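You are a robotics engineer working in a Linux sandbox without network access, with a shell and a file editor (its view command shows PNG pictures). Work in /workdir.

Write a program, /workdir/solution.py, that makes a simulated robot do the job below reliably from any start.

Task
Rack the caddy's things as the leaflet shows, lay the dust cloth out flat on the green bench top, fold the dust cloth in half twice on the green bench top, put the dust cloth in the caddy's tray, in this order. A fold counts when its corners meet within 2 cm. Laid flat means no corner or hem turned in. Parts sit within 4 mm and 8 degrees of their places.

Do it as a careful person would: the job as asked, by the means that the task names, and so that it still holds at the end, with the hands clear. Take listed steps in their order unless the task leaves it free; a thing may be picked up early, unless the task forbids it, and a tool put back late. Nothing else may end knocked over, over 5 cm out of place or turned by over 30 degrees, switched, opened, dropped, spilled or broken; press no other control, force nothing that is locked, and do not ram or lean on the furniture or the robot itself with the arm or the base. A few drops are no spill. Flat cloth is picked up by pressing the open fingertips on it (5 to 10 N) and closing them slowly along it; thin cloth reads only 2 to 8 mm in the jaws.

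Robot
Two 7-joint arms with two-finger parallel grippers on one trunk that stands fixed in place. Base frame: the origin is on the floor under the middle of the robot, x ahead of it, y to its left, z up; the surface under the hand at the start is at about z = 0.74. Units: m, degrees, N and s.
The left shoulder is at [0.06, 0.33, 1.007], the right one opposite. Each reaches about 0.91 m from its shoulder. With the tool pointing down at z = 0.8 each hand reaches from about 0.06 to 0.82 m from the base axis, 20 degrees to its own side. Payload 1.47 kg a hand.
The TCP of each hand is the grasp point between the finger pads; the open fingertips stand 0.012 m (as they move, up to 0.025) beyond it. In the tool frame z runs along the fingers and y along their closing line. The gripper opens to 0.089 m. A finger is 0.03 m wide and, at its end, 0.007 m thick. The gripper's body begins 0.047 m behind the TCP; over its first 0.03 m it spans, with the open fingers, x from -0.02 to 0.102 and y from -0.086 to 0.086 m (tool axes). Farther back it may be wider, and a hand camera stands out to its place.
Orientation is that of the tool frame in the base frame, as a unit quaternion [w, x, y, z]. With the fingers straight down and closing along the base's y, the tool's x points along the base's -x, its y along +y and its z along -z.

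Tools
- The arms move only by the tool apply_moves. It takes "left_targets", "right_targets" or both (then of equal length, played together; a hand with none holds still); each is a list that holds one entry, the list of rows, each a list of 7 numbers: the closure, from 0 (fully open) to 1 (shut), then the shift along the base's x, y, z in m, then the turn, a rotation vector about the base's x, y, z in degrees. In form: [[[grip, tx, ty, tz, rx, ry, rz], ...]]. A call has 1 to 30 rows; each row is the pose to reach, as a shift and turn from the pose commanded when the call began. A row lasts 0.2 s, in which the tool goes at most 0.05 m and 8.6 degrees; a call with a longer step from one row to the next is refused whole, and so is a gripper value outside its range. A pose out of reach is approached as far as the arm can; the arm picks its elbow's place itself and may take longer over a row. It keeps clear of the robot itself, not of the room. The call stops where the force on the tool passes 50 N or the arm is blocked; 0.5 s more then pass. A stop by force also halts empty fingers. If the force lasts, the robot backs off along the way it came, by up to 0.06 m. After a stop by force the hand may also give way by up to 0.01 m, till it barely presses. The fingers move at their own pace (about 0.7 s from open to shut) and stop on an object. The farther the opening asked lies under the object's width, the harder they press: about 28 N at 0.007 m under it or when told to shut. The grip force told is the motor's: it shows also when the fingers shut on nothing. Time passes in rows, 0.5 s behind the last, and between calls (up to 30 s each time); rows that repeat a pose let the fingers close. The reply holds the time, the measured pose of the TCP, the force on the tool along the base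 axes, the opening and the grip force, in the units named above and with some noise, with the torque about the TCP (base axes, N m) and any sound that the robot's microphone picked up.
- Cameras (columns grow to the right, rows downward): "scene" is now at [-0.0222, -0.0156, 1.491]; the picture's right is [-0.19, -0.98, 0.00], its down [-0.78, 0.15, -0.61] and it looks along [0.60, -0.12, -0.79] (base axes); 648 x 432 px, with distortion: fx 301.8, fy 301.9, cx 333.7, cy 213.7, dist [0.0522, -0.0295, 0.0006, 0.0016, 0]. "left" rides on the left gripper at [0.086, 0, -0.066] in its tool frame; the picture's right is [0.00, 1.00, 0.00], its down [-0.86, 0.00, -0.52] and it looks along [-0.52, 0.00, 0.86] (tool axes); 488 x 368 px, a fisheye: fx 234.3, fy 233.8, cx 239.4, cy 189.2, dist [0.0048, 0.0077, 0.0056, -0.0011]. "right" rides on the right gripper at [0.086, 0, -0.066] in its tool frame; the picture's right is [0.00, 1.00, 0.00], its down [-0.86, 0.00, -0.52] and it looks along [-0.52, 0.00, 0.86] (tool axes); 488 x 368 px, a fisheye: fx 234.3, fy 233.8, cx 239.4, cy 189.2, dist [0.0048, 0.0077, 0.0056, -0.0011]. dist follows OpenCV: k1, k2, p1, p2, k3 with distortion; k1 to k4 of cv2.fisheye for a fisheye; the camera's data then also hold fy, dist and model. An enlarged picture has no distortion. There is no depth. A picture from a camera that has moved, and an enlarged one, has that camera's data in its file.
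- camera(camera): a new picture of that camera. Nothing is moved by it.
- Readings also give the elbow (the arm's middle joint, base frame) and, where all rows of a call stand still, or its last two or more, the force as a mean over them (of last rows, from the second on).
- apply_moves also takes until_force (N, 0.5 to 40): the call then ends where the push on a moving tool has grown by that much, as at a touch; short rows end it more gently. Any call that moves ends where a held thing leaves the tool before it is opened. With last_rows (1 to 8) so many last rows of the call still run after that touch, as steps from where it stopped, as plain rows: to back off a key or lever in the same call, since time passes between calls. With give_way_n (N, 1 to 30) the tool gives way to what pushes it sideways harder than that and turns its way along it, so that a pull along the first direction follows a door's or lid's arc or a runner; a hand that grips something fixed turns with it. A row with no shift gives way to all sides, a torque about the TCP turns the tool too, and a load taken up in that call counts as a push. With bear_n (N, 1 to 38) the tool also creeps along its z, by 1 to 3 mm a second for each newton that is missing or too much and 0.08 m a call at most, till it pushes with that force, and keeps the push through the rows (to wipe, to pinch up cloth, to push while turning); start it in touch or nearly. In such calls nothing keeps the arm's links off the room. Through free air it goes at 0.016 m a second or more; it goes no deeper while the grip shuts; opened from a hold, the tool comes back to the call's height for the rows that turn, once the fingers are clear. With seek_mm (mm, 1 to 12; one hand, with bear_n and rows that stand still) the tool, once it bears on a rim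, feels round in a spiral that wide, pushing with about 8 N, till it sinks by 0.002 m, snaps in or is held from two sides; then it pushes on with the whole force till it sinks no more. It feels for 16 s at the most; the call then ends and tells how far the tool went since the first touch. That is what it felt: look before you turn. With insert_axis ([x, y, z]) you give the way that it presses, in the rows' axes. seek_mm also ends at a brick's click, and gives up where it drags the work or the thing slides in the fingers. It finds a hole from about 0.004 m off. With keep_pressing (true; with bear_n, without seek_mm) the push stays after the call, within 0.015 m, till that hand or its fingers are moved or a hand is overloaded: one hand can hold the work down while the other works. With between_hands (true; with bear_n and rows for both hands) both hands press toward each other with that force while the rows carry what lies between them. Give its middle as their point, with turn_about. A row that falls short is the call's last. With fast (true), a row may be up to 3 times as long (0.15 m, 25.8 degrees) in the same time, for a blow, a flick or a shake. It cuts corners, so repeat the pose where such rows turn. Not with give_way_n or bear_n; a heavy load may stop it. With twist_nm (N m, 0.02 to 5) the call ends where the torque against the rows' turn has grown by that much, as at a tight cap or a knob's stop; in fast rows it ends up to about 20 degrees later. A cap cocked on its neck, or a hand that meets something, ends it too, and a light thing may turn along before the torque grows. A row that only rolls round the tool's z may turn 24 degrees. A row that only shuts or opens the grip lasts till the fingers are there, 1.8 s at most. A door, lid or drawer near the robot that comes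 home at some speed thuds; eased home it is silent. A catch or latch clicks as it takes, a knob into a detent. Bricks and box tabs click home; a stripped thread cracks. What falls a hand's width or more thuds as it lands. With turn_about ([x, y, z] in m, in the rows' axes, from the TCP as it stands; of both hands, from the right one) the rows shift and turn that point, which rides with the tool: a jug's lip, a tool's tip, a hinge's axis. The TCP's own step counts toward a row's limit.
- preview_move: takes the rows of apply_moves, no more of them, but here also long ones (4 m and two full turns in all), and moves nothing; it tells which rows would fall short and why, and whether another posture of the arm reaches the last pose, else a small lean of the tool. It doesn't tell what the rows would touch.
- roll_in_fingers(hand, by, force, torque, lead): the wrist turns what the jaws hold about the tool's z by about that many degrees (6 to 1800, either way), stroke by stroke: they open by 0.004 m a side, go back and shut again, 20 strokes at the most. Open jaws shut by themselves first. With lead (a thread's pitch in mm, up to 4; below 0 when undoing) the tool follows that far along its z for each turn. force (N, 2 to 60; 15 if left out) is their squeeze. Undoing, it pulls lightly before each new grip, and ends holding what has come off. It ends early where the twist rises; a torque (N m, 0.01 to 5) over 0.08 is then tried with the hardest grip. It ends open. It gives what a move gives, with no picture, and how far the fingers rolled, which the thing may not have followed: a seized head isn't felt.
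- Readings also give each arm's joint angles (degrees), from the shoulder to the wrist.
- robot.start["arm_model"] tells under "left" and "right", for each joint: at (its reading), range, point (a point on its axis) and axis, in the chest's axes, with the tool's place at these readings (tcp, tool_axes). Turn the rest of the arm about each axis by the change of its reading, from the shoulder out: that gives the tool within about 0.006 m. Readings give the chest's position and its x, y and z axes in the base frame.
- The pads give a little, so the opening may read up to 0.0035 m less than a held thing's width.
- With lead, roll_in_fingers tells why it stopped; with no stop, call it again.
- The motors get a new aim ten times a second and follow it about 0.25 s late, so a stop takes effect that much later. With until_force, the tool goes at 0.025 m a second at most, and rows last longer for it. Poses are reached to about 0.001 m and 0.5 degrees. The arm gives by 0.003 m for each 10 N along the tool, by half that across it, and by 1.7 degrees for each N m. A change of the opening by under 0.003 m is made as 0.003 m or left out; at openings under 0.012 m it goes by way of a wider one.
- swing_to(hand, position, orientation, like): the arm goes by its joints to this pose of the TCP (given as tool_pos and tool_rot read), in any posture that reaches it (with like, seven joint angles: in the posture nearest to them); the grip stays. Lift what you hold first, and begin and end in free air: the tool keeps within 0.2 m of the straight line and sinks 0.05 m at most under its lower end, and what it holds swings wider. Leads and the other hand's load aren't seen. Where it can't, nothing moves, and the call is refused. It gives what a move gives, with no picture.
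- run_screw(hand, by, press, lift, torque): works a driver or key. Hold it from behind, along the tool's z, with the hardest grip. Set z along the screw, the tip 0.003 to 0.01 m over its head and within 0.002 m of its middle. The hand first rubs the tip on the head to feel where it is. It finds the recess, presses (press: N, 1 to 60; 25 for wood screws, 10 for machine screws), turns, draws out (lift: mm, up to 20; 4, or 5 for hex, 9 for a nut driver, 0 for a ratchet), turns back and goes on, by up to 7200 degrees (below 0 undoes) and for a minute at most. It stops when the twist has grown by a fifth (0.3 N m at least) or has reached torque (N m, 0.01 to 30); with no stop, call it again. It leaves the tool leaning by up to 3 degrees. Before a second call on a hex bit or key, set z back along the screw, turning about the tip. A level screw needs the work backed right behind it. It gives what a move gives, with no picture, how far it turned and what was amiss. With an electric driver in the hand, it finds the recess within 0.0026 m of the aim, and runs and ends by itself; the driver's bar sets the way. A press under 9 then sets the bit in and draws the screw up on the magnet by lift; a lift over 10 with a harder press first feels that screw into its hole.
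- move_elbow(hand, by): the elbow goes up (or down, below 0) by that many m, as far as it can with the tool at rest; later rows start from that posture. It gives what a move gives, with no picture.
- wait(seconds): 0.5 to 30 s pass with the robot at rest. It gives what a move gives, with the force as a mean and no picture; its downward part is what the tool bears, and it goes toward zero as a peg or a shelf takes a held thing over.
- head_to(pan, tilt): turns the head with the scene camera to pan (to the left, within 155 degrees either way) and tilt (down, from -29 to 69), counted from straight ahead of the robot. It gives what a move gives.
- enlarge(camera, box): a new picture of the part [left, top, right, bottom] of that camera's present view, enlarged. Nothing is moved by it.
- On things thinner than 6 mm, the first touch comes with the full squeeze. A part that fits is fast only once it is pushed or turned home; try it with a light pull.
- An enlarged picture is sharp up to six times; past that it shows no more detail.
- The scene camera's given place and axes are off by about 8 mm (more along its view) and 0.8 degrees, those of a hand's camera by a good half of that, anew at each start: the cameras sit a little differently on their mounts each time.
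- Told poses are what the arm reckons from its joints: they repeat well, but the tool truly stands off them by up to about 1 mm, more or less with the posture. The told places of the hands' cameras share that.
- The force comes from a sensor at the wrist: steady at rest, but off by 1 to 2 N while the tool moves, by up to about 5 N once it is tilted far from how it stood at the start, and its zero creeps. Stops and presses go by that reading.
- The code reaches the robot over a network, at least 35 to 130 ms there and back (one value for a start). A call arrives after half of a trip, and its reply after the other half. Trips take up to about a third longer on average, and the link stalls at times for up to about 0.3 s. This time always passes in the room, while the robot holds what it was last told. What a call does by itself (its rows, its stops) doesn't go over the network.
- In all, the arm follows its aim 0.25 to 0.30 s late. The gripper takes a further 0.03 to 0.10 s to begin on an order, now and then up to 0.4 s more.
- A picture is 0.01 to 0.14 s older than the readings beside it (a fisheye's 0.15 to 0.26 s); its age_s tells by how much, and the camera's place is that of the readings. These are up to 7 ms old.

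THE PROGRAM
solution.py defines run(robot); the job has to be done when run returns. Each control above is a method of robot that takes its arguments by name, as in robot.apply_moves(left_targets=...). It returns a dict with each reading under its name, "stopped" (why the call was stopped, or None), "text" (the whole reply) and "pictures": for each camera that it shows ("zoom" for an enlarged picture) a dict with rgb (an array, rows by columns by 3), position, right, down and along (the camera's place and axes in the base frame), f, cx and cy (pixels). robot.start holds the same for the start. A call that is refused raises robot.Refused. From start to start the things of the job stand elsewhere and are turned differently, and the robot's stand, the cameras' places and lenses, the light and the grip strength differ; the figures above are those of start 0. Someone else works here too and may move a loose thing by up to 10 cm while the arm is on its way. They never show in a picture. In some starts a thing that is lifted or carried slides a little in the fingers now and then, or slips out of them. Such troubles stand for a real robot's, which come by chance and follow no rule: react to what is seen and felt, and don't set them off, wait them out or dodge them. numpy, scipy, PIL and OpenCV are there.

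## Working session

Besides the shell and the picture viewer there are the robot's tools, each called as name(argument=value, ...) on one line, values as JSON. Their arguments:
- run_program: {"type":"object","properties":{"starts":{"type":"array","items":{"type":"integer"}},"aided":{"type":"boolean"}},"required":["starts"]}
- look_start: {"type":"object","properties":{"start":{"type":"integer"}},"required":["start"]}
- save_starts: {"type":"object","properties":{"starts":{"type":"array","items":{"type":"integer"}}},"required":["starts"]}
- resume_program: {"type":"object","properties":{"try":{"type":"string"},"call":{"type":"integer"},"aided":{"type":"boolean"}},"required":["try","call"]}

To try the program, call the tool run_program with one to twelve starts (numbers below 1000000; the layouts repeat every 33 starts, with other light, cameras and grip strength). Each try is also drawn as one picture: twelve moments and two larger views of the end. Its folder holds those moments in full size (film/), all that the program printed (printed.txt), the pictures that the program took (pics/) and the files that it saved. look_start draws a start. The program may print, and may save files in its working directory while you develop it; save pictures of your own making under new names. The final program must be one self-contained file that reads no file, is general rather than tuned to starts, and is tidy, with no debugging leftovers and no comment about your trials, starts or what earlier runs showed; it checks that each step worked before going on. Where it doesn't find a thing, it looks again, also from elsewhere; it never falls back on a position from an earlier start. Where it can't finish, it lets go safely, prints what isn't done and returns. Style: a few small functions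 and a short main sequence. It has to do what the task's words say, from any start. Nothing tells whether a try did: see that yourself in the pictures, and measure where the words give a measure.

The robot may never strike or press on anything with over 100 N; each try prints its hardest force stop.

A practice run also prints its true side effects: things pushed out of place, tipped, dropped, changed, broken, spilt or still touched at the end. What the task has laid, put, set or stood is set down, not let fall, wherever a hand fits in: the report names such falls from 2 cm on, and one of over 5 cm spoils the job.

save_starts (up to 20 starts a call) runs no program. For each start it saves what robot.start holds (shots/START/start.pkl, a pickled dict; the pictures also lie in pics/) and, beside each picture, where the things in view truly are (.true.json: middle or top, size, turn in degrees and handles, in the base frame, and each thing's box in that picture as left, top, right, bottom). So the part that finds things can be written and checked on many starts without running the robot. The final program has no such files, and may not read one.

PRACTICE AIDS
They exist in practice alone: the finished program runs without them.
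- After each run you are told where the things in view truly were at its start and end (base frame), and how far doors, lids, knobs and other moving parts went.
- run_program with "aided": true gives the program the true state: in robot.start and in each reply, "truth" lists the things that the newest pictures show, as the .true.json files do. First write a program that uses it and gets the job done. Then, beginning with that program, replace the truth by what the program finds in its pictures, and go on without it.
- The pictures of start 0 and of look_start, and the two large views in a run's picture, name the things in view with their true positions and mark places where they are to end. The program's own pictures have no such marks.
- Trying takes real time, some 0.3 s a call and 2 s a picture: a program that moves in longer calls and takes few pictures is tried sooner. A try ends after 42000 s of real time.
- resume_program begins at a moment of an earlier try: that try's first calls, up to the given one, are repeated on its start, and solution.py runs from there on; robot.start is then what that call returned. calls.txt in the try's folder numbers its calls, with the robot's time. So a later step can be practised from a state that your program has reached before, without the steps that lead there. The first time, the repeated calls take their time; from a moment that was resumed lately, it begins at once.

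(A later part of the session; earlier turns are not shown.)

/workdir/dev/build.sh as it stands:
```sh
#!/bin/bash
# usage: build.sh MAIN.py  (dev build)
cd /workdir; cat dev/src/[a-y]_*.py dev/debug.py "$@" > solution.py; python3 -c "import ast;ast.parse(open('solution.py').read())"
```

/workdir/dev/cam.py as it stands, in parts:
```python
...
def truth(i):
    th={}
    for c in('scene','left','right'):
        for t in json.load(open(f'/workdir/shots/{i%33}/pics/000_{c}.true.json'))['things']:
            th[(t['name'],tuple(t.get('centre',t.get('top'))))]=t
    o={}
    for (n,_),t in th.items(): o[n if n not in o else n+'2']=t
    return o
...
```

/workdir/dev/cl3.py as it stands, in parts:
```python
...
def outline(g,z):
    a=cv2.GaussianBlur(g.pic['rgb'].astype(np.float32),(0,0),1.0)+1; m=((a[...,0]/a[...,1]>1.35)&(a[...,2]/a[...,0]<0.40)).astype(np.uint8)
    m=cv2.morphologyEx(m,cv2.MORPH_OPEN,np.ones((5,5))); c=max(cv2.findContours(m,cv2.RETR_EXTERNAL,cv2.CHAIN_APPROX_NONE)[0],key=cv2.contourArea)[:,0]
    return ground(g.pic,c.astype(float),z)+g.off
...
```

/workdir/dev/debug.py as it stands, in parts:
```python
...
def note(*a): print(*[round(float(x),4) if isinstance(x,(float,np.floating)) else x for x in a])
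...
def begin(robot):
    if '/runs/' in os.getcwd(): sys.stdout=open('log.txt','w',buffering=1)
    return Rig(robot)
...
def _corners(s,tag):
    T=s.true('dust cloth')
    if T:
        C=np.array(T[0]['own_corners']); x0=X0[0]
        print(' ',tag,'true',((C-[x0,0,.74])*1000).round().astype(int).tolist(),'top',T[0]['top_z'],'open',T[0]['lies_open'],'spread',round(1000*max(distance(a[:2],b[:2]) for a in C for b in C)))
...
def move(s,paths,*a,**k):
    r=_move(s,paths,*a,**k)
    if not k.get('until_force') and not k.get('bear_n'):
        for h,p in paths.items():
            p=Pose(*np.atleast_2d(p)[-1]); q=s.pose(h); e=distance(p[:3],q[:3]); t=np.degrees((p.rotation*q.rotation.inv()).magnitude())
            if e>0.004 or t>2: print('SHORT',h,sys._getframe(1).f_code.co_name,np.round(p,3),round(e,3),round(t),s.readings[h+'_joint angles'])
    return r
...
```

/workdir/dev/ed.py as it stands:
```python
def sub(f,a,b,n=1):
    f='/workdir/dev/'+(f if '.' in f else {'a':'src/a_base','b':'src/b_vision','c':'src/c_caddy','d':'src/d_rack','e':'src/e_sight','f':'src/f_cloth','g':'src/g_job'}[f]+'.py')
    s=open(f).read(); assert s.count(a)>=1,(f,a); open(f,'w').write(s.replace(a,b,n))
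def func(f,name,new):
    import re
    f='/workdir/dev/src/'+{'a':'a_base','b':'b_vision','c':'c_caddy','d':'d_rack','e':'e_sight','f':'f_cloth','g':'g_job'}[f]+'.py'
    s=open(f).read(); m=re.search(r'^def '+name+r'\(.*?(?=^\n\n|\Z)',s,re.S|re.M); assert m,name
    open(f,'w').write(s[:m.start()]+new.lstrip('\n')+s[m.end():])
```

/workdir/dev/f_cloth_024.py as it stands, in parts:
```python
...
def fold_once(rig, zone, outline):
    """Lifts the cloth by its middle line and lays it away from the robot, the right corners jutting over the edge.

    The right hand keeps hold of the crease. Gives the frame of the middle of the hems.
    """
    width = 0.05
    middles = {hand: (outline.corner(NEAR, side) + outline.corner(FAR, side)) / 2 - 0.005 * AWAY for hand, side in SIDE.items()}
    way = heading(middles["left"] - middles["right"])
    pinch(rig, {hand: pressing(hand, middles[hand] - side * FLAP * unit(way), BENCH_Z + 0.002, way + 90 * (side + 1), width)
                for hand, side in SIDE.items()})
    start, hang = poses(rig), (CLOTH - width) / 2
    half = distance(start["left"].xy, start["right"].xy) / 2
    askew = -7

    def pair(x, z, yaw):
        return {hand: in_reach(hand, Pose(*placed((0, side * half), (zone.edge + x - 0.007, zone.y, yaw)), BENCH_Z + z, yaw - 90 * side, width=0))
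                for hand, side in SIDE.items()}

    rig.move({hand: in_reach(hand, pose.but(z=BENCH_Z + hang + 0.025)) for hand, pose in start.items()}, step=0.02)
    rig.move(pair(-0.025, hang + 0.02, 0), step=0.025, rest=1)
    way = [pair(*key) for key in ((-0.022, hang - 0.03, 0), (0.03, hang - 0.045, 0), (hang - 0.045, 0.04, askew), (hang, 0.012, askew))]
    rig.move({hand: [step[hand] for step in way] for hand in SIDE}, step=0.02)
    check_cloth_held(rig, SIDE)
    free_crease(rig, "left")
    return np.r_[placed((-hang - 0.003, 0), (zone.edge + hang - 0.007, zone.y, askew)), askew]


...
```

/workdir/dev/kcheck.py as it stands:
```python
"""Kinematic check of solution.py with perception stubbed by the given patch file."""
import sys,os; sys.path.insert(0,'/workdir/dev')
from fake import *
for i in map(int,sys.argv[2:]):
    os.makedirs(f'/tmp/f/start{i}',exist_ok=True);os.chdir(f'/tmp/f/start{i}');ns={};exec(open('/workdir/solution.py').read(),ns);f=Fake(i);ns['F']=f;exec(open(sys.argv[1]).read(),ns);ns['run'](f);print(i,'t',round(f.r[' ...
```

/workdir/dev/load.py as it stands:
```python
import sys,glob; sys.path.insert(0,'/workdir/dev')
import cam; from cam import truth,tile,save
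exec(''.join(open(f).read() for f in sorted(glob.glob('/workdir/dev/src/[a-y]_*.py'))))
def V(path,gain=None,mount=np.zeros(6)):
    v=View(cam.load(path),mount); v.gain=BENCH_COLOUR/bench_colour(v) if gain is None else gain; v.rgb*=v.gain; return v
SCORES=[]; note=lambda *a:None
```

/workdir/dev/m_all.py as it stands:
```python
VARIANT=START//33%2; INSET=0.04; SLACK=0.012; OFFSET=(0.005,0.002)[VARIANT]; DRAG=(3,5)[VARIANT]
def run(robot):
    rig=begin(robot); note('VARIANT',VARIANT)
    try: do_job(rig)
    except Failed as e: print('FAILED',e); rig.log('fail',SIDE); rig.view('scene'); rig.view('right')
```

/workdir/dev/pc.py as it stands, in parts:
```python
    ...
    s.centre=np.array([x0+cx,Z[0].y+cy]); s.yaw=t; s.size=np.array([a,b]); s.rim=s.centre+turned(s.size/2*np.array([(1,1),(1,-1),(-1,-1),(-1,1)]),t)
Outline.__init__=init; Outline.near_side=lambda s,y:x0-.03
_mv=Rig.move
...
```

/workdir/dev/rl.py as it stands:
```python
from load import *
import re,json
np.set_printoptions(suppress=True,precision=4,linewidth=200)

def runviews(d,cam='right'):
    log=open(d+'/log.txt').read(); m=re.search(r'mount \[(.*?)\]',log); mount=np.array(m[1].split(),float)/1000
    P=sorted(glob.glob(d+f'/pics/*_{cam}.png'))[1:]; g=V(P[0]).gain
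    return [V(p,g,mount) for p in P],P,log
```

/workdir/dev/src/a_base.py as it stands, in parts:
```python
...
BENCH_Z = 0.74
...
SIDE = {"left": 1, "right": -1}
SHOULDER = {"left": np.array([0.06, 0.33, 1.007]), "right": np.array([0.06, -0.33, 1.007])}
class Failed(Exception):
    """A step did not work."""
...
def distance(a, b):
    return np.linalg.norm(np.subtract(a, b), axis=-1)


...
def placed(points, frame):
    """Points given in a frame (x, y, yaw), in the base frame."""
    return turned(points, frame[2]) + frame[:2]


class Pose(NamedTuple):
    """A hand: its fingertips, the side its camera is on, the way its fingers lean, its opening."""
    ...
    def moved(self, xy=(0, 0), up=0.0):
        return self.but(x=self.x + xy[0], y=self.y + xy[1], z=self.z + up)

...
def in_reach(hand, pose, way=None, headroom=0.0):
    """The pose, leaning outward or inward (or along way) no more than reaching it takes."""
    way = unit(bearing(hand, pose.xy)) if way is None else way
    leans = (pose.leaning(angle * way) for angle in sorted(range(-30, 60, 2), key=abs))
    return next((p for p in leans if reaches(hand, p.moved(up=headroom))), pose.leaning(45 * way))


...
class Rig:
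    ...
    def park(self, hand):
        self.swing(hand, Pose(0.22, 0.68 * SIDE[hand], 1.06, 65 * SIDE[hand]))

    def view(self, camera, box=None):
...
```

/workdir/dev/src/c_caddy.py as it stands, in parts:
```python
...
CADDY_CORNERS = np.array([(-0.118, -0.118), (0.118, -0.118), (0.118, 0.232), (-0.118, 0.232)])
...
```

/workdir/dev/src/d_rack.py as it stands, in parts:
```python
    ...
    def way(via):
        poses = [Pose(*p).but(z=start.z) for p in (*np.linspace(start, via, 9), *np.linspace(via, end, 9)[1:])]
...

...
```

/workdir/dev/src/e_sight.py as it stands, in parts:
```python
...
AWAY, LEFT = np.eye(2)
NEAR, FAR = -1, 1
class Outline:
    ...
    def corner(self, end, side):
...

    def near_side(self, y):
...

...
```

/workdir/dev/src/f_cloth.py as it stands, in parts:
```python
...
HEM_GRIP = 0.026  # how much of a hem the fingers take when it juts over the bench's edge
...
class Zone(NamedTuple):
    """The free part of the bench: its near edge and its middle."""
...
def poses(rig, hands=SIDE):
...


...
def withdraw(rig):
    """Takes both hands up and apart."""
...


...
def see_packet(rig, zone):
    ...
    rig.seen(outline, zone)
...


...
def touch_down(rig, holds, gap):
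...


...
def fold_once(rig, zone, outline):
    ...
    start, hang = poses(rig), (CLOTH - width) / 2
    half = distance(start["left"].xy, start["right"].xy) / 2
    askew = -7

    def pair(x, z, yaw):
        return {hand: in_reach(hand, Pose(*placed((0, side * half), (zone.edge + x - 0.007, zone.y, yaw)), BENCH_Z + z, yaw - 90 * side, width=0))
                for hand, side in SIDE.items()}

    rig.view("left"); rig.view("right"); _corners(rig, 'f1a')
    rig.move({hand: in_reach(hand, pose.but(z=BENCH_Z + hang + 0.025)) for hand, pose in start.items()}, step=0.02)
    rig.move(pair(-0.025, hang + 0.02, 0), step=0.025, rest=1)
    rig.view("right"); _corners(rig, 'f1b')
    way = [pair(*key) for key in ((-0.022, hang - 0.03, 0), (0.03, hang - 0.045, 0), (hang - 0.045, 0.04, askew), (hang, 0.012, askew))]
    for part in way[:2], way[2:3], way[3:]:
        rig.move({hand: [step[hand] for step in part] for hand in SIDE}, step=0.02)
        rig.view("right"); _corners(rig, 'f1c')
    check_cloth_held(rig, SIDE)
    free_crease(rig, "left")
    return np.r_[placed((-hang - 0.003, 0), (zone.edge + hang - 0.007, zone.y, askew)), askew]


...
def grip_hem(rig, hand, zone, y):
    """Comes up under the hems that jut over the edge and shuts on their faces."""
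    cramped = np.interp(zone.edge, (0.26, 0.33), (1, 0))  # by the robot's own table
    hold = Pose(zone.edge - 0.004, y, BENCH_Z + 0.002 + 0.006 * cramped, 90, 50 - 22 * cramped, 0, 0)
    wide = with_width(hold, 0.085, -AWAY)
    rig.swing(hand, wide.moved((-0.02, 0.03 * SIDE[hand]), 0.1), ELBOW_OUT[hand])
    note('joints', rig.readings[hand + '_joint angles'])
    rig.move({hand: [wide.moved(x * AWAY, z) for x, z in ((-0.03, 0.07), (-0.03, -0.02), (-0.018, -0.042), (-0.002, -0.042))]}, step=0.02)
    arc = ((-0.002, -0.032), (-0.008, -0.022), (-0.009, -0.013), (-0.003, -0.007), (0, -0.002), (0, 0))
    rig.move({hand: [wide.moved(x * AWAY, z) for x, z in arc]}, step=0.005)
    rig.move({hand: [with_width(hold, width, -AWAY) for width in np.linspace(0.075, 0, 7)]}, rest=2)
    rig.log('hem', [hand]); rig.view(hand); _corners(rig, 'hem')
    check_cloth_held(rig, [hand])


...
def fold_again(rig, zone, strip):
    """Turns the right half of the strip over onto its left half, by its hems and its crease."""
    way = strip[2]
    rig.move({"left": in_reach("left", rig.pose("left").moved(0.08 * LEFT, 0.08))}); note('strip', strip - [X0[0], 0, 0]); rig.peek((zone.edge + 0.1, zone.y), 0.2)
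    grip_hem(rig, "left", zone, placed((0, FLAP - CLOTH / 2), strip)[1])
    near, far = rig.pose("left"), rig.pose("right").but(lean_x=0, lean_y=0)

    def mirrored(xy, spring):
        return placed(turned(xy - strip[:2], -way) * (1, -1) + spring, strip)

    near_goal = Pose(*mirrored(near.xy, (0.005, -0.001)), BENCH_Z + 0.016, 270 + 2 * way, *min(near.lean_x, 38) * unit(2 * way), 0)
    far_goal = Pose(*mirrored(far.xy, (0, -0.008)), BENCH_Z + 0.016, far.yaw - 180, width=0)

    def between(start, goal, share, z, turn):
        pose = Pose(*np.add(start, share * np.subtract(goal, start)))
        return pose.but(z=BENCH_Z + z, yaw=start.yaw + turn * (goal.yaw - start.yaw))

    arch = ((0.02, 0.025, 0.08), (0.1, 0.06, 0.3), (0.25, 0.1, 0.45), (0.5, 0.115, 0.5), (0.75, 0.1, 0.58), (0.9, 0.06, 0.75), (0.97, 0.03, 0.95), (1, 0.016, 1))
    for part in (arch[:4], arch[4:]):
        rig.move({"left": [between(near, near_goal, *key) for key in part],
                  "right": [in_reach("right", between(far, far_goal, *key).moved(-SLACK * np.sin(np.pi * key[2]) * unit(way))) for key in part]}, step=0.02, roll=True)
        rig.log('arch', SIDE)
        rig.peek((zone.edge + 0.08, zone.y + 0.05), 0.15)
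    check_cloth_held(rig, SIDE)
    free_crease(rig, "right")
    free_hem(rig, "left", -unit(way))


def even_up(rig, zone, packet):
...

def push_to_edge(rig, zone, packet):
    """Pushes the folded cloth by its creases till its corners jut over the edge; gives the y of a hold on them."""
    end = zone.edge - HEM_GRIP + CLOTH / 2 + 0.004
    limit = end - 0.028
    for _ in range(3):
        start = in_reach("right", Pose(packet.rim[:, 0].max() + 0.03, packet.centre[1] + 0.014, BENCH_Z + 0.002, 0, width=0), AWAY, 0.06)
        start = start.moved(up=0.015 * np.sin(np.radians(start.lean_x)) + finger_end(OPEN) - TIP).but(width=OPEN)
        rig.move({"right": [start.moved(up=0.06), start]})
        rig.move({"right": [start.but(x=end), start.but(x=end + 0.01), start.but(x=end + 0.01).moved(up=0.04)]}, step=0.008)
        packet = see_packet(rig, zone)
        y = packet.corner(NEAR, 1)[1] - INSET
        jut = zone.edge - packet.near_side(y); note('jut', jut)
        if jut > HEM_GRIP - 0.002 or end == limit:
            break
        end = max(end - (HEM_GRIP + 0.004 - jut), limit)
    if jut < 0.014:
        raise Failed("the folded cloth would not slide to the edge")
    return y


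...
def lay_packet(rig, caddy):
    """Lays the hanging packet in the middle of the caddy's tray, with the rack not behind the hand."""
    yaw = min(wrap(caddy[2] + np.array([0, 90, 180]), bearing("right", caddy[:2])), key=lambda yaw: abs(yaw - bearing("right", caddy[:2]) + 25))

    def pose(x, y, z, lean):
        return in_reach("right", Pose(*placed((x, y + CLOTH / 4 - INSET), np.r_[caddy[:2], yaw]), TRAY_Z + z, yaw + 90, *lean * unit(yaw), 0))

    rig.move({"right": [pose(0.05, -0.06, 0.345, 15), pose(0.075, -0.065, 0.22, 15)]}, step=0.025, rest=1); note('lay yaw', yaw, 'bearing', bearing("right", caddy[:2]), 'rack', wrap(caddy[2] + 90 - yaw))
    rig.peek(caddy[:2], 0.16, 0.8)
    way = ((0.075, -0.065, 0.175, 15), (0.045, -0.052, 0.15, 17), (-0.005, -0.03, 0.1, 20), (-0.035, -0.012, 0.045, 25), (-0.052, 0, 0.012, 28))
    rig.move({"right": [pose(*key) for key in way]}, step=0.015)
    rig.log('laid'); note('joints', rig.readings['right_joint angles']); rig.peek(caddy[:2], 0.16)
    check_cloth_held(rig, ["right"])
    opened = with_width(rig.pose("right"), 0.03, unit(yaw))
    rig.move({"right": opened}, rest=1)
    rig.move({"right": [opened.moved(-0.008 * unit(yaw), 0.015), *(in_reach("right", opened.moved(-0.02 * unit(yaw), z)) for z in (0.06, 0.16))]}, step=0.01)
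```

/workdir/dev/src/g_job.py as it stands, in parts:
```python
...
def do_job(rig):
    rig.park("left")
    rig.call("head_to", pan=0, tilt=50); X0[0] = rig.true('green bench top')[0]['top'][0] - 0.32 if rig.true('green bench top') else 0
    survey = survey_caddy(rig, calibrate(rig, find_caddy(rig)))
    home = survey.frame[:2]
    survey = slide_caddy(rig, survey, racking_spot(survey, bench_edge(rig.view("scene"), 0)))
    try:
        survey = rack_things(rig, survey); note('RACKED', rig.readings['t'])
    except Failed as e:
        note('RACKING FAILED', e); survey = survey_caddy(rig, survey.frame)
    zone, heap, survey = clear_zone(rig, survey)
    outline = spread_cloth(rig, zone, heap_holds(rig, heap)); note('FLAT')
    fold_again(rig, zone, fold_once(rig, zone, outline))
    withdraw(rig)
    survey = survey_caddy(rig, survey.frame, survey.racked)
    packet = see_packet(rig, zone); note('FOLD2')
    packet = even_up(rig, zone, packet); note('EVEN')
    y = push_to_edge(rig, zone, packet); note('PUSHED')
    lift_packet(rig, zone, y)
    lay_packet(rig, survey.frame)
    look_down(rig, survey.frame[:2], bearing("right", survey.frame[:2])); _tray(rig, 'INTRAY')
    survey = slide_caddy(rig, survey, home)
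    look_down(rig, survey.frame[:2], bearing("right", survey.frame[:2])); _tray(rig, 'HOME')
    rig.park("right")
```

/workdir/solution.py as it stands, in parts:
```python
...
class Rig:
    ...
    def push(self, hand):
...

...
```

View /workdir/runs/025_start65/film.png

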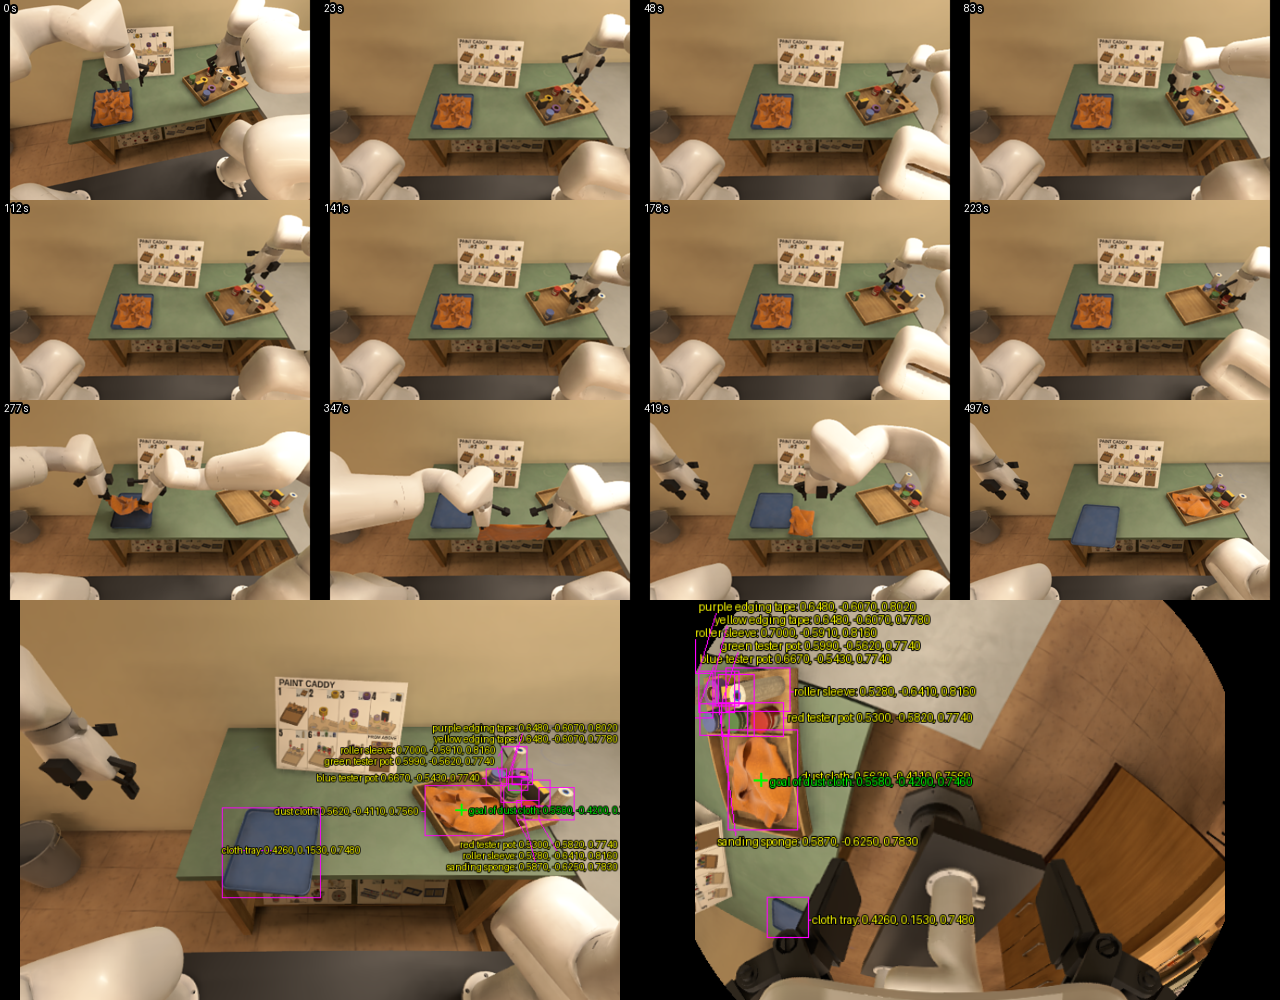

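```bash
cd /workdir; cat > dev/l.py <<'E'
from rl import *
from cam import truth
import pickle
o=[]
for i in range(33):
    T=truth(i); T={t['name']:t for t in (T if isinstance(T,list) else T.values())}
    x0=T['green bench top']['top'][0]-.32; C=np.array(T['dust cloth']['own_corners']); K=T["caddy's tray"]; fr=np.r_[K['top'][:2],K['yaw']]
    y=min(C[:,1].min()-.221,np.clip(placed(CADDY_CORNERS,fr)[:,1].max()+.2,-.05,0)); yh=y-.13
    w=np.array([x0-.034-.27*np.sin(np.radians(50 if x0>.3 else 28)),yh]); o.append((round(float(distance(w,(.06,-.33))),3),i,round(x0,2),round(y,3)))
print(sorted(o))
E
dev/py l.py; grep -c SHORT runs/025_start*/log.txt | tr '\n' ' ' | sed 's/runs.025_start//g; s/.log.txt//g'; grep -h "SHORT" runs/025_start{44,16,14,59,38}/log.txt | grep -v "pinch\|slide_caddy\| grip " | cut -c1-140
```

```text
[(0.081, 32, 0.35, np.float64(-0.136)), (0.098, 11, 0.35, np.float64(-0.116)), (0.101, 2, 0.4, np.float64(-0.215)), (0.106, 12, 0.4, np.float64(-0.164)), (0.116, 0, 0.4, np.float64(-0.141)), (0.121, 16, 0.4, np.float64(-0.133)), (0.142, 30, 0.35, np.float64(-0.067)), (0.145, 4, 0.4, np.float64(-0.095)), (0.15, 9, 0.4, np.float64(-0.088)), (0.151, 23, 0.45, np.float64(-0.186)), (0.153, 14, 0.25, np.float64(-0.05)), (0.158, 6, 0.35, np.float64(-0.05)), (0.158, 20, 0.35, np.float64(-0.05)), (0.164, 5, 0.35, np.float64(-0.044)), (0.164, 15, 0.45, np.float64(-0.135)), (0.17, 7, 0.35, np.float64(-0.038)), (0.178, 26, 0.4, np.float64(-0.053)), (0.179, 10, 0.4, np.float64(-0.052)), (0.186, 27, 0.35, np.float64(-0.021)), (0.186, 28, 0.4, np.float64(-0.043)), (0.189, 22, 0.45, np.float64(-0.086)), (0.198, 24, 0.45, np.float64(-0.071)), (0.209, 1, 0.4, np.float64(-0.016)), (0.212, 19, 0.45, np.float64(-0.05)), (0.212, 21, 0.45, np.float64(-0.05)), (0.224, 3, 0.4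, np.float64(0.0)), (0.234, 13, 0.5, np.float64(-0.079)), (0.234, 31, 0.45, np.float64(-0.021)), (0.243, 18, 0.5, np.float64(-0.063)), (0.248, 8, 0.45, np.float64(-0.003)), (0.283, 17, 0.5, np.float64(0.0)), (0.283, 25, 0.5, np.float64(0.0)), (0.283, 29, 0.5, np.float64(0.0))]
14:4 16:8 26:7 29:7 38:8 40:7 44:10 5:10 55:8 59:8 65:14 7:10 SHORT left grip_hem [ 0.379 -0.245  0.725 90.    50.     0.     0.085] 0.121 0 [50.3, 40.1, 36.0, 96.6, -81.3, 71.8, -145.8]
SHORT left grip_hem [ 0.345 -0.245  0.742 90.    50.     0.     0.   ] 0.006 1 [55.1, 52.0, 31.5, 92.5, -88.2, 71.0, -137.6]
SHORT left fold_again [  0.368  -0.101   0.855 173.269  43.768  -4.436   0.   ] 0.004 1 [30.9, 12.2, 36.9, 130.5, -78.9, 45.2, -58.5]
SHORT right even_up [ 0.382  0.042  0.785 90.    10.389  0.     0.   ] 0.005 0 [27.1, 16.1, 24.5, 129.3, -27.6, 32.6, -16.8]
SHORT right grip_hem [ 0.345  0.017  0.742 90.    50.     0.     0.   ] 0.005 1 [0.4, 52.9, 71.2, 142.8, -113.1, 90.5, 55.5]
SHORT right lift_packet [ 0.406 -0.042  1.097 89.91  15.    -0.04   0.   ] 0.005 1 [-39.2, 52.0, 124.3, 106.2, -56.7, 103.1, -8.0]
SHORT left grip_hem [ 0.399 -0.236  0.742 90.    50.     0.     0.   ] 0.005 1 [47.4, 53.7, 34.2, 91.9, -93.7, 69.0, -140.3]
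SHORT left fold_again [  0.422  -0.092   0.855 173.     43.805  -4.68    0.   ] 0.005 1 [17.1, 16.7, 44.3, 127.3, -84.0, 43.7, -62.8]
SHORT right grip_hem [ 0.399  0.029  0.742 90.    50.     0.     0.   ] 0.008 1 [7.8, 38.9, 56.5, 135.9, -110.6, 71.1, 54.3]
SHORT right lift_packet [ 0.464 -0.03   1.098 90.    15.     0.251  0.   ] 0.006 1 [-48.0, 28.4, 109.7, 99.3, -39.5, 84.8, -26.0]
SHORT left grip_hem [ 0.247 -0.188  0.748 90.    28.     0.     0.   ] 0.004 0 [38.0, 41.6, 48.1, 110.6, -73.0, 61.1, -141.9]
SHORT left grip_hem [ 0.399 -0.199  0.742 90.    50.     0.     0.   ] 0.007 1 [43.4, 48.2, 34.6, 101.4, -94.8, 66.9, -136.4]
SHORT right even_up [ 0.439  0.087  0.786 90.    10.308  0.243  0.   ] 0.005 0 [32.7, 26.5, 18.5, 113.1, -26.0, 37.7, -21.1]
SHORT right grip_hem [ 0.399  0.072  0.742 90.    50.     0.     0.   ] 0.008 1 [9.7, 48.5, 60.4, 128.7, -111.5, 79.0, 50.5]
SHORT right lift_packet [ 0.463  0.014  1.098 89.551 15.     0.218  0.   ] 0.006 1 [-28.4, 37.3, 103.6, 91.6, -49.9, 92.8, -17.6]
SHORT left grip_hem [ 0.347 -0.18   0.742 90.    50.     0.     0.   ] 0.006 1 [44.7, 45.3, 37.7, 108.6, -93.5, 70.9, -130.8]
SHORT left fold_again [  0.371  -0.036   0.855 173.18   43.95   -4.642   0.   ] 0.004 1 [16.4, 0.4, 44.2, 142.8, -81.0, 35.0, -57.5]
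SHORT right grip_hem [ 0.347  0.108  0.742 90.    50.     0.     0.   ] 0.007 1 [24.5, 46.0, 54.9, 124.1, -102.7, 79.2, 53.6]
SHORT right lift_packet [ 0.411  0.05   1.098 89.73  15.    -0.121  0.   ] 0.006 1 [-25.7, 31.1, 102.6, 93.5, -44.0, 90.3, -13.6]
```

```bash
cd /workdir; dev/py plans.py 025 14,16,26,29,5,7,38,40,44,55,59 -2 4 1.1 0.14; cat dev/st3.py | head -20; dev/py st3.py 025
```

```text
import sys,glob,re,json,numpy as np
for d in sorted(glob.glob(f'/workdir/runs/{sys.argv[1]}_start*')):
    L=open(d+'/log.txt').read().split('\n')
    if 'PUSHED' not in L: continue
    i=L.index('PUSHED'); x0=float([l for l in L if l.startswith('zone')][0].split()[-1])
    out=[d.split('start')[1].rjust(3)]; f=lambda v:'%d,%d,%d'%tuple(np.round(v))
    for l in L[i-3:]:
        m=re.match(r'(hem|laid) t=\S+ r:(\[.*?\]) (\[.*?\]).*? w(\S+) g(\S+)',l)
        if m: H=(np.array(json.loads(m[2]))-[x0,0,.74])*1000; out+=[m[1],'w%.1f'%(float(m[4])*1000)]+([m[3].replace('.0','').replace(' ','')] if m[1]=='laid' else [])
        m=re.search(r'true (\[\[.*?\]\])',l)
        if m and not l.startswith('HOME'):
            C=np.array(json.loads(m[1])); out+=['%d'%max(np.linalg.norm(a-b) for a in C for b in C)]
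            if 'hem true' in l: out+=['('+' '.join(f(c-H) for c in C)+')']
    print(*out)
 14 17 hem w6.0 20 (-11,36,4 -8,27,13 -6,36,15 -4,47,11) 21 20 laid w5.6 [93,28,1] 28 24
 16 18 hem w6.4 20 (-19,42,4 -16,31,11 -23,44,20 -17,51,15) 20 21 laid w5.6 [9,5,-28] 22 21
 26 17 hem w8.4 16 (-24,41,11 -22,33,18 -26,32,24 -18,45,19) 16 15 laid w7.5 [95,28,2] 24 17
 29 12 hem w4.8 14 (-27,38,10 -24,31,19 -21,43,20 -20,39,23) 12 11 laid w4.8 [38,17,-22] 22 13
 38 11 hem w6.4 19 (-14,40,-6 -12,32,7 -16,38,13 -12,42,12) 15 16 laid w5.2 [-21,-10,-27] 18 14
 40 13 hem w6.0 14 (-17,40,4 -16,32,13 -19,38,18 -16,44,18) 12 12 laid w5.6 [99,28,5] 25 16
 44 15 hem w6.0 13 (-21,41,7 -17,33,14 -16,40,16 -12,46,13) 14 14 laid w5.2 [53,22,-17] 13 24
  5 13 hem w6.4 15 (-12,39,-2 -12,30,10 -11,39,13 -8,42,12) 12 16 laid w5.3 [-20,-10,-26] 15 15
 55 14 hem w5.6 13 (-17,34,4 -16,25,13 -17,33,16 -14,38,16) 13 12 laid w5.3 [54,23,-16] 23 18
 59 16 hem w5.9 14 (-23,41,7 -20,30,16 -22,35,20 -13,43,17) 13 14 laid w5.6 [96,28,2] 27 32
 65 112 hem w5.3 92 (-30,34,-5 -27,44,8 56,9,18 -10,-25,13) 263 267 laid w4.2 [17,8,-27] 188 189
  7 16 hem w5.3 16 (-28,34,9 -12,37,7 -22,39,16 -16,40,19) 22 20 laid w5.3 [100,28,5] 24 18
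```

View /tmp/a.png

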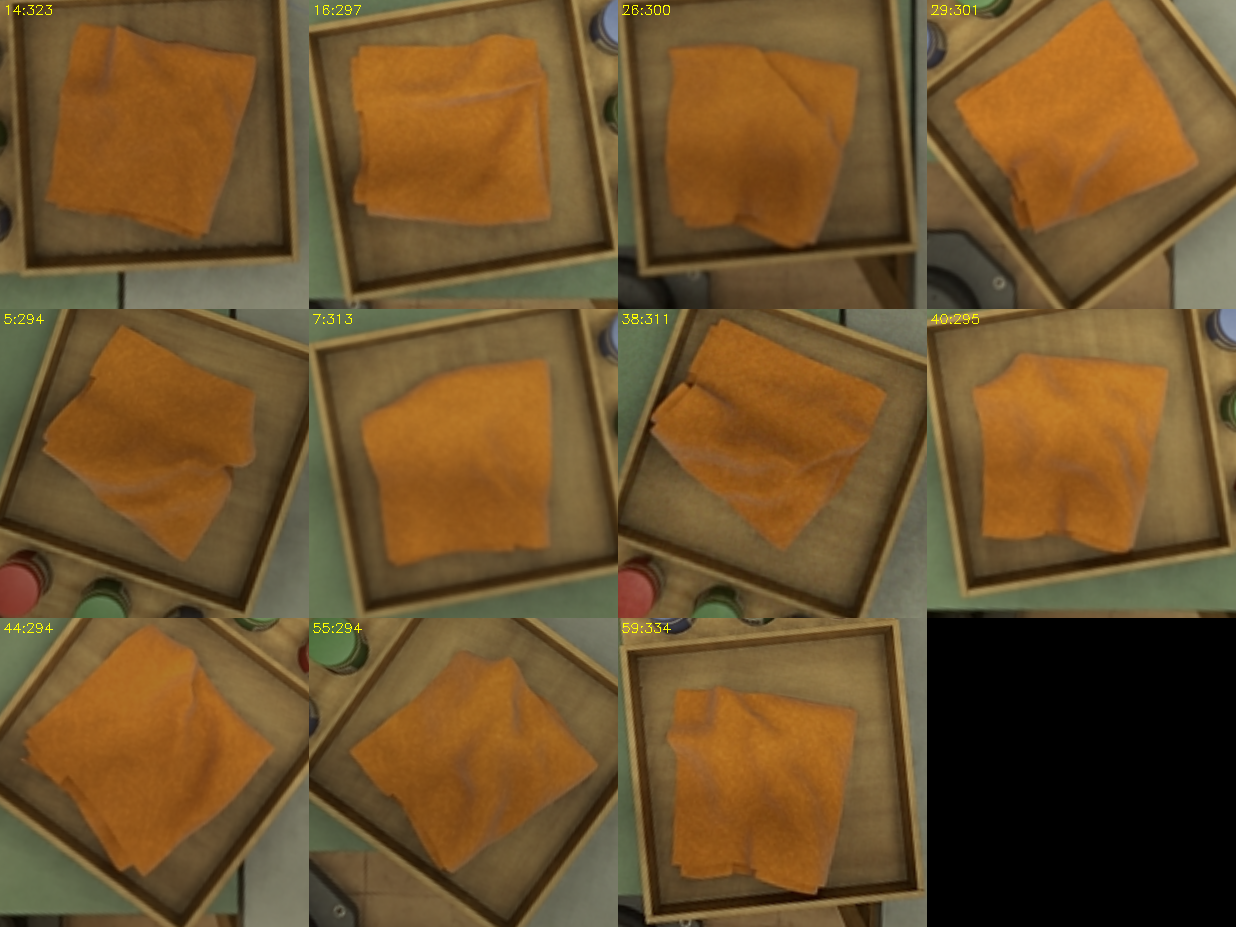

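```bash
cd /workdir/dev; cp src/f_cloth.py f_cloth_025.py; cat > l.py <<'E'
from ed import *
import re
s=open('src/f_cloth.py').read()
s=re.sub(r'def even_up.*?(?=def push_to_edge)','',s,flags=re.S); open('src/f_cloth.py','w').write(s)
func('f','push_to_edge','''def draw_to_edge(rig, zone, packet):
    """Draws the folded cloth along till its corners jut over the edge; gives the y of a hold on them."""
    for drawn in range(3):
        y = packet.corner(NEAR, 1)[1] - INSET
        jut = zone.edge - packet.near_side(y); note('jut', jut)
        if jut > HEM_GRIP - 0.005:
            return y
        end = in_reach("right", Pose(zone.edge + 0.022, y - 0.015, BENCH_Z + 0.008, 90, 10, 0, 0), AWAY, 0.06)
        draw(rig, {"right": end}, {"right": (jut - HEM_GRIP) * AWAY})
        rig.move({"right": rig.pose("right").moved(up=0.04)}, step=0.015)
        packet = see_packet(rig, zone)
    raise Failed("the folded cloth would not slide to the edge")
''')
func('f','draw_in','''def draw(rig, ends, shifts):
    """Presses a fingertip of each of these hands on the cloth and draws it along by its shift, to its end."""
    touch_down(rig, {hand: end.moved(-shifts[hand]) for hand, end in ends.items()}, 0.015)
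    rig.move(poses(rig, ends), rest=2, bear_n=5)
    rig.move({hand: pose.moved(shifts[hand]) for hand, pose in poses(rig, ends).items()}, step=0.008, bear_n=5)
    rig.log('drawn', ends)


def draw_in(rig, outline, places):
    """Draws the spread cloth along by its far corners, till these are at their places."""
    ends = {hand: Pose(*places[hand] - (0.024, side * 0.028), BENCH_Z + 0.004, -90 * side, 10, 0, 0) for hand, side in SIDE.items()}
    draw(rig, {hand: in_reach(hand, end, AWAY, 0.06) for hand, end in ends.items()},
         {hand: places[hand] - outline.corner(FAR, side) for hand, side in SIDE.items()})
''')
sub('f','''    cramped = np.interp(zone.edge, (0.26, 0.33), (1, 0))  # by the robot's own table
    hold = Pose(zone.edge - 0.004, y, BENCH_Z + 0.002 + 0.006 * cramped, 90, 50 - 22 * cramped, 0, 0)
''','''    other_arm = SHOULDER[hand][:2] * (1, -1)
    room = zone.edge - max(0.16, other_arm[0] + 0.034 + np.sqrt(max(CLEAR ** 2 - (y - other_arm[1]) ** 2, 0)))
    lean = np.degrees(np.arcsin(np.clip(room / 0.27, 0.47, 0.77)))  # the wrist has to miss the robot's table and other arm
    hold = Pose(zone.edge - 0.004, y, BENCH_Z + np.interp(lean, (28, 50), (0.008, 0.002)), 90, lean, 0, 0); note('lean', lean)
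''')
sub('f','max(0.16, other','max(0.135, other')
sub('f','mirrored(near.xy, (0.005, -0.001))','mirrored(near.xy, (0.006, -0.001))')
sub('f','(-0.005, -0.03, 0.1, 20), (-0.035, -0.012, 0.045, 25), (-0.052, 0, 0.012, 28))','(-0.005, -0.025, 0.1, 20), (-0.035, 0.002, 0.05, 25), (-0.046, 0.004, 0.028, 27), (-0.052, -0.006, 0.012, 28))')
sub('f','''    rig.view("left"); rig.view("right"); _corners(rig, 'f1a')''','''    rig.view("right"); _corners(rig, 'f1a')''')
sub('f','''    rig.view("right"); _corners(rig, 'f1b')\n''','')
sub('f','''    for part in way[:2], way[2:3], way[3:]:
        rig.move({hand: [step[hand] for step in part] for hand in SIDE}, step=0.02)
        rig.view("right"); _corners(rig, 'f1c')
''','''    rig.move({hand: [step[hand] for step in way] for hand in SIDE}, step=0.02)
''')
sub('g','''    packet = even_up(rig, zone, packet); note('EVEN')
    y = push_to_edge''','''    y = draw_to_edge''')
E
./py l.py; sed -i '1s/.*/VARIANT=START\/\/33%2; INSET=(0.026,0.033)[VARIANT]; SLACK=0.012; OFFSET=0.002; CLEAR=0.125/' m_all.py
cat > m_kin.py <<'E'
INSET=0.03; SLACK=0.012; OFFSET=0.002; CLEAR=0.125
def run(robot):
    rig=begin(robot); rig.view=lambda *a:None; rig.peek=lambda *a:None; rig.log=lambda *a:None
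    globals().update(check_cloth_held=lambda *a:None,_corners=lambda *a:None)
    rig.park('left')
    for e,y in ((.35,-.139),(.35,-.116),(.4,-.218),(.4,-.164),(.4,-.141),(.45,-.19),(.35,-.07),(.25,-.05)):
        zone=Zone(e,y); print('ZONE',e,y)
        try:
            withdraw(rig)
            rig.move({h:in_reach(h,Pose(*placed((0,s*.145),(e+.138,y,-7)),BENCH_Z+(.1 if h=='left' else .012 if e<.36 else .04),-7-90*s,width=0)) for h,s in SIDE.items()})
            fold_again(rig,zone,np.r_[placed((-.148,0),(e+.138,y,-7)),-7])
        except Failed as x: print('FAILED',x)
E
./build.sh dev/m_kin.py; ./py - <<'E'
from cam import truth
for i in (13,17,18,25,29):
    T=truth(i); T={t['name']:t for t in (T if isinstance(T,list) else T.values())}; print(i,T["caddy's tray"]['top'],T["caddy's tray"]['yaw'],T['cloth tray']['centre'])
E
```

```text
13 [0.669, -0.36, 0.746] -161.0 [0.717, 0.25, 0.748]Traceback (most recent call last):
  File "<stdin>", line 3, in <module>
KeyError: 'cloth tray'
```

run_program(starts=[13], aided=false)

```text
start 13: the program ran to its end; ended at 304 s after 124 calls; force stops 1, the hardest at 58 N; side effects: none; picture: runs/026_start13/film.png
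truly, at the start (base frame, m): blue tester pot middle [0.576, -0.315, 0.774], turned -71.0 degrees; green tester pot middle [0.714, -0.267, 0.774], turned -71.0 degrees; red tester pot middle [0.762, -0.405, 0.774], turned -71.0 degrees; roller sleeve middle [0.693, -0.429, 0.796], turned -161.0 degrees; roller sleeve middle [0.624, -0.453, 0.796], turned -161.0 degrees; yellow edging tape middle [0.707, -0.347, 0.758], turned -161.0 degrees; purple edging tape middle [0.631, -0.373, 0.758], turned -161.0 degrees; sanding sponge middle [0.645, -0.291, 0.783], turned 109.0 degrees; dust cloth middle [0.717, 0.252, 0.757], its own corners [[0.839, 0.35, 0.745], [0.629, 0.364, 0.745], [0.583, 0.165, 0.755], [0.81, 0.142, 0.745]], 43% lying open; green bench top top [0.821, -0.02, 0.74], turned -90.0 degrees; caddy's tray top [0.669, -0.36, 0.746], turned -161.0 degrees; cloth tray middle [0.717, 0.25, 0.748], turned -95.0 degrees
truly, at the end (base frame, m): blue tester pot middle [0.609, -0.324, 0.774], turned -71.0 degrees; green tester pot middle [0.714, -0.267, 0.774], turned -71.0 degrees; red tester pot middle [0.762, -0.405, 0.774], turned -71.0 degrees; roller sleeve middle [0.693, -0.429, 0.796], turned -161.0 degrees; roller sleeve middle [0.624, -0.453, 0.796], turned -161.0 degrees; yellow edging tape middle [0.707, -0.347, 0.758], turned -161.0 degrees; purple edging tape middle [0.632, -0.373, 0.758], turned -161.0 degrees; sanding sponge middle [0.645, -0.291, 0.783], turned 109.0 degrees; dust cloth middle [0.717, 0.252, 0.757], its own corners [[0.839, 0.35, 0.745], [0.629, 0.364, 0.745], [0.583, 0.165, 0.755], [0.81, 0.142, 0.745]], 43% lying open; green bench top top [0.821, -0.02, 0.74], turned -90.0 degrees; caddy's tray top [0.669, -0.36, 0.746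], turned -161.0 degrees; cloth tray middle [0.717, 0.25, 0.748], turned -95.0 degrees
```

```bash
cd /workdir; grep -v "^strip\|^joints" runs/026_start13/log.txt | cut -c1-150
```

```text
ZONE 0.35 -0.139
lean 32.9809
ZONE 0.35 -0.116
lean 37.2862
ZONE 0.4 -0.218
lean 42.4632
ZONE 0.4 -0.164
lean 43.642
ZONE 0.4 -0.141
lean 46.5087
ZONE 0.45 -0.19
SHORT right run [ 0.57  -0.334  0.78  83.     0.     0.     0.   ] 0.024 2 [8.1, 19.5, -9.0, 117.6, 4.7, 41.4, -87.2]
lean 50.3539
STOPPED stopped in row 3 (right hand): the force on the tool passed its limit at 58 N (the readings are from after the stop); th
FAILED stopped in row 3 (right hand): the force on the tool passed its limit at 58 N (the readings are from after the stop); the commanded pose is now
ZONE 0.35 -0.07
lean 50.3539
ZONE 0.25 -0.05
lean 28.0343
```

```bash
cd /workdir; ls runs | tail -3; head -1 dev/m_all.py
dev/build.sh dev/m_all.py; grep -n "def draw_to_edge\|def even_up\|def push_to_edge\|CLEAR" solution.py; sed -i 's/cx,cy,a,b,t=\[\(.*\)\]\[k-2\]/cx,cy,a,b,t=[\1][min(k-2,3)]/; s/Outline.near_side=lambda s,y:x0-.03/Outline.near_side=lambda s,y:s.centre[0]-.08/' dev/pc.py; seq 0 32 | xargs -P8 -n1 dev/py kcheck.py /workdir/dev/pc.py 2>&1 | grep -v "bad 0\|PRESS\|call 7 \|push_back\|VARIANT" | cut -c1-160 | head -30
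```

```text
025_start65
025_start7
026_start13
VARIANT=START//33%2; INSET=(0.026,0.033)[VARIANT]; SLACK=0.012; OFFSET=0.002; CLEAR=0.125
980:    room = zone.edge - max(0.135, other_arm[0] + 0.034 + np.sqrt(max(CLEAR ** 2 - (y - other_arm[1]) ** 2, 0)))
1029:def draw_to_edge(rig, zone, packet):
1175:VARIANT=START//33%2; INSET=(0.026,0.033)[VARIANT]; SLACK=0.012; OFFSET=0.002; CLEAR=0.125
ARMS CLOSE call 53 0.129 ['do_job', 'fold_again', 'grip_hem']
ARMS CLOSE call 53 0.13 ['do_job', 'fold_again', 'grip_hem']
ARMS CLOSE call 55 0.122 ['do_job', 'fold_again', 'grip_hem']
UNREACHABLE call 62 left [0.265 0.111 0.798] 0.007 [  8. -27.  54. 179. -11.  -3. -30.]
   in free_hem fold_again 7
14 t 205 calls 87 bad 7
17 t 206 calls 86 bad 2
25 t 205 calls 86 bad 2
29 t 206 calls 86 bad 2
ARMS CLOSE call 53 0.122 ['do_job', 'fold_again', 'grip_hem']
```

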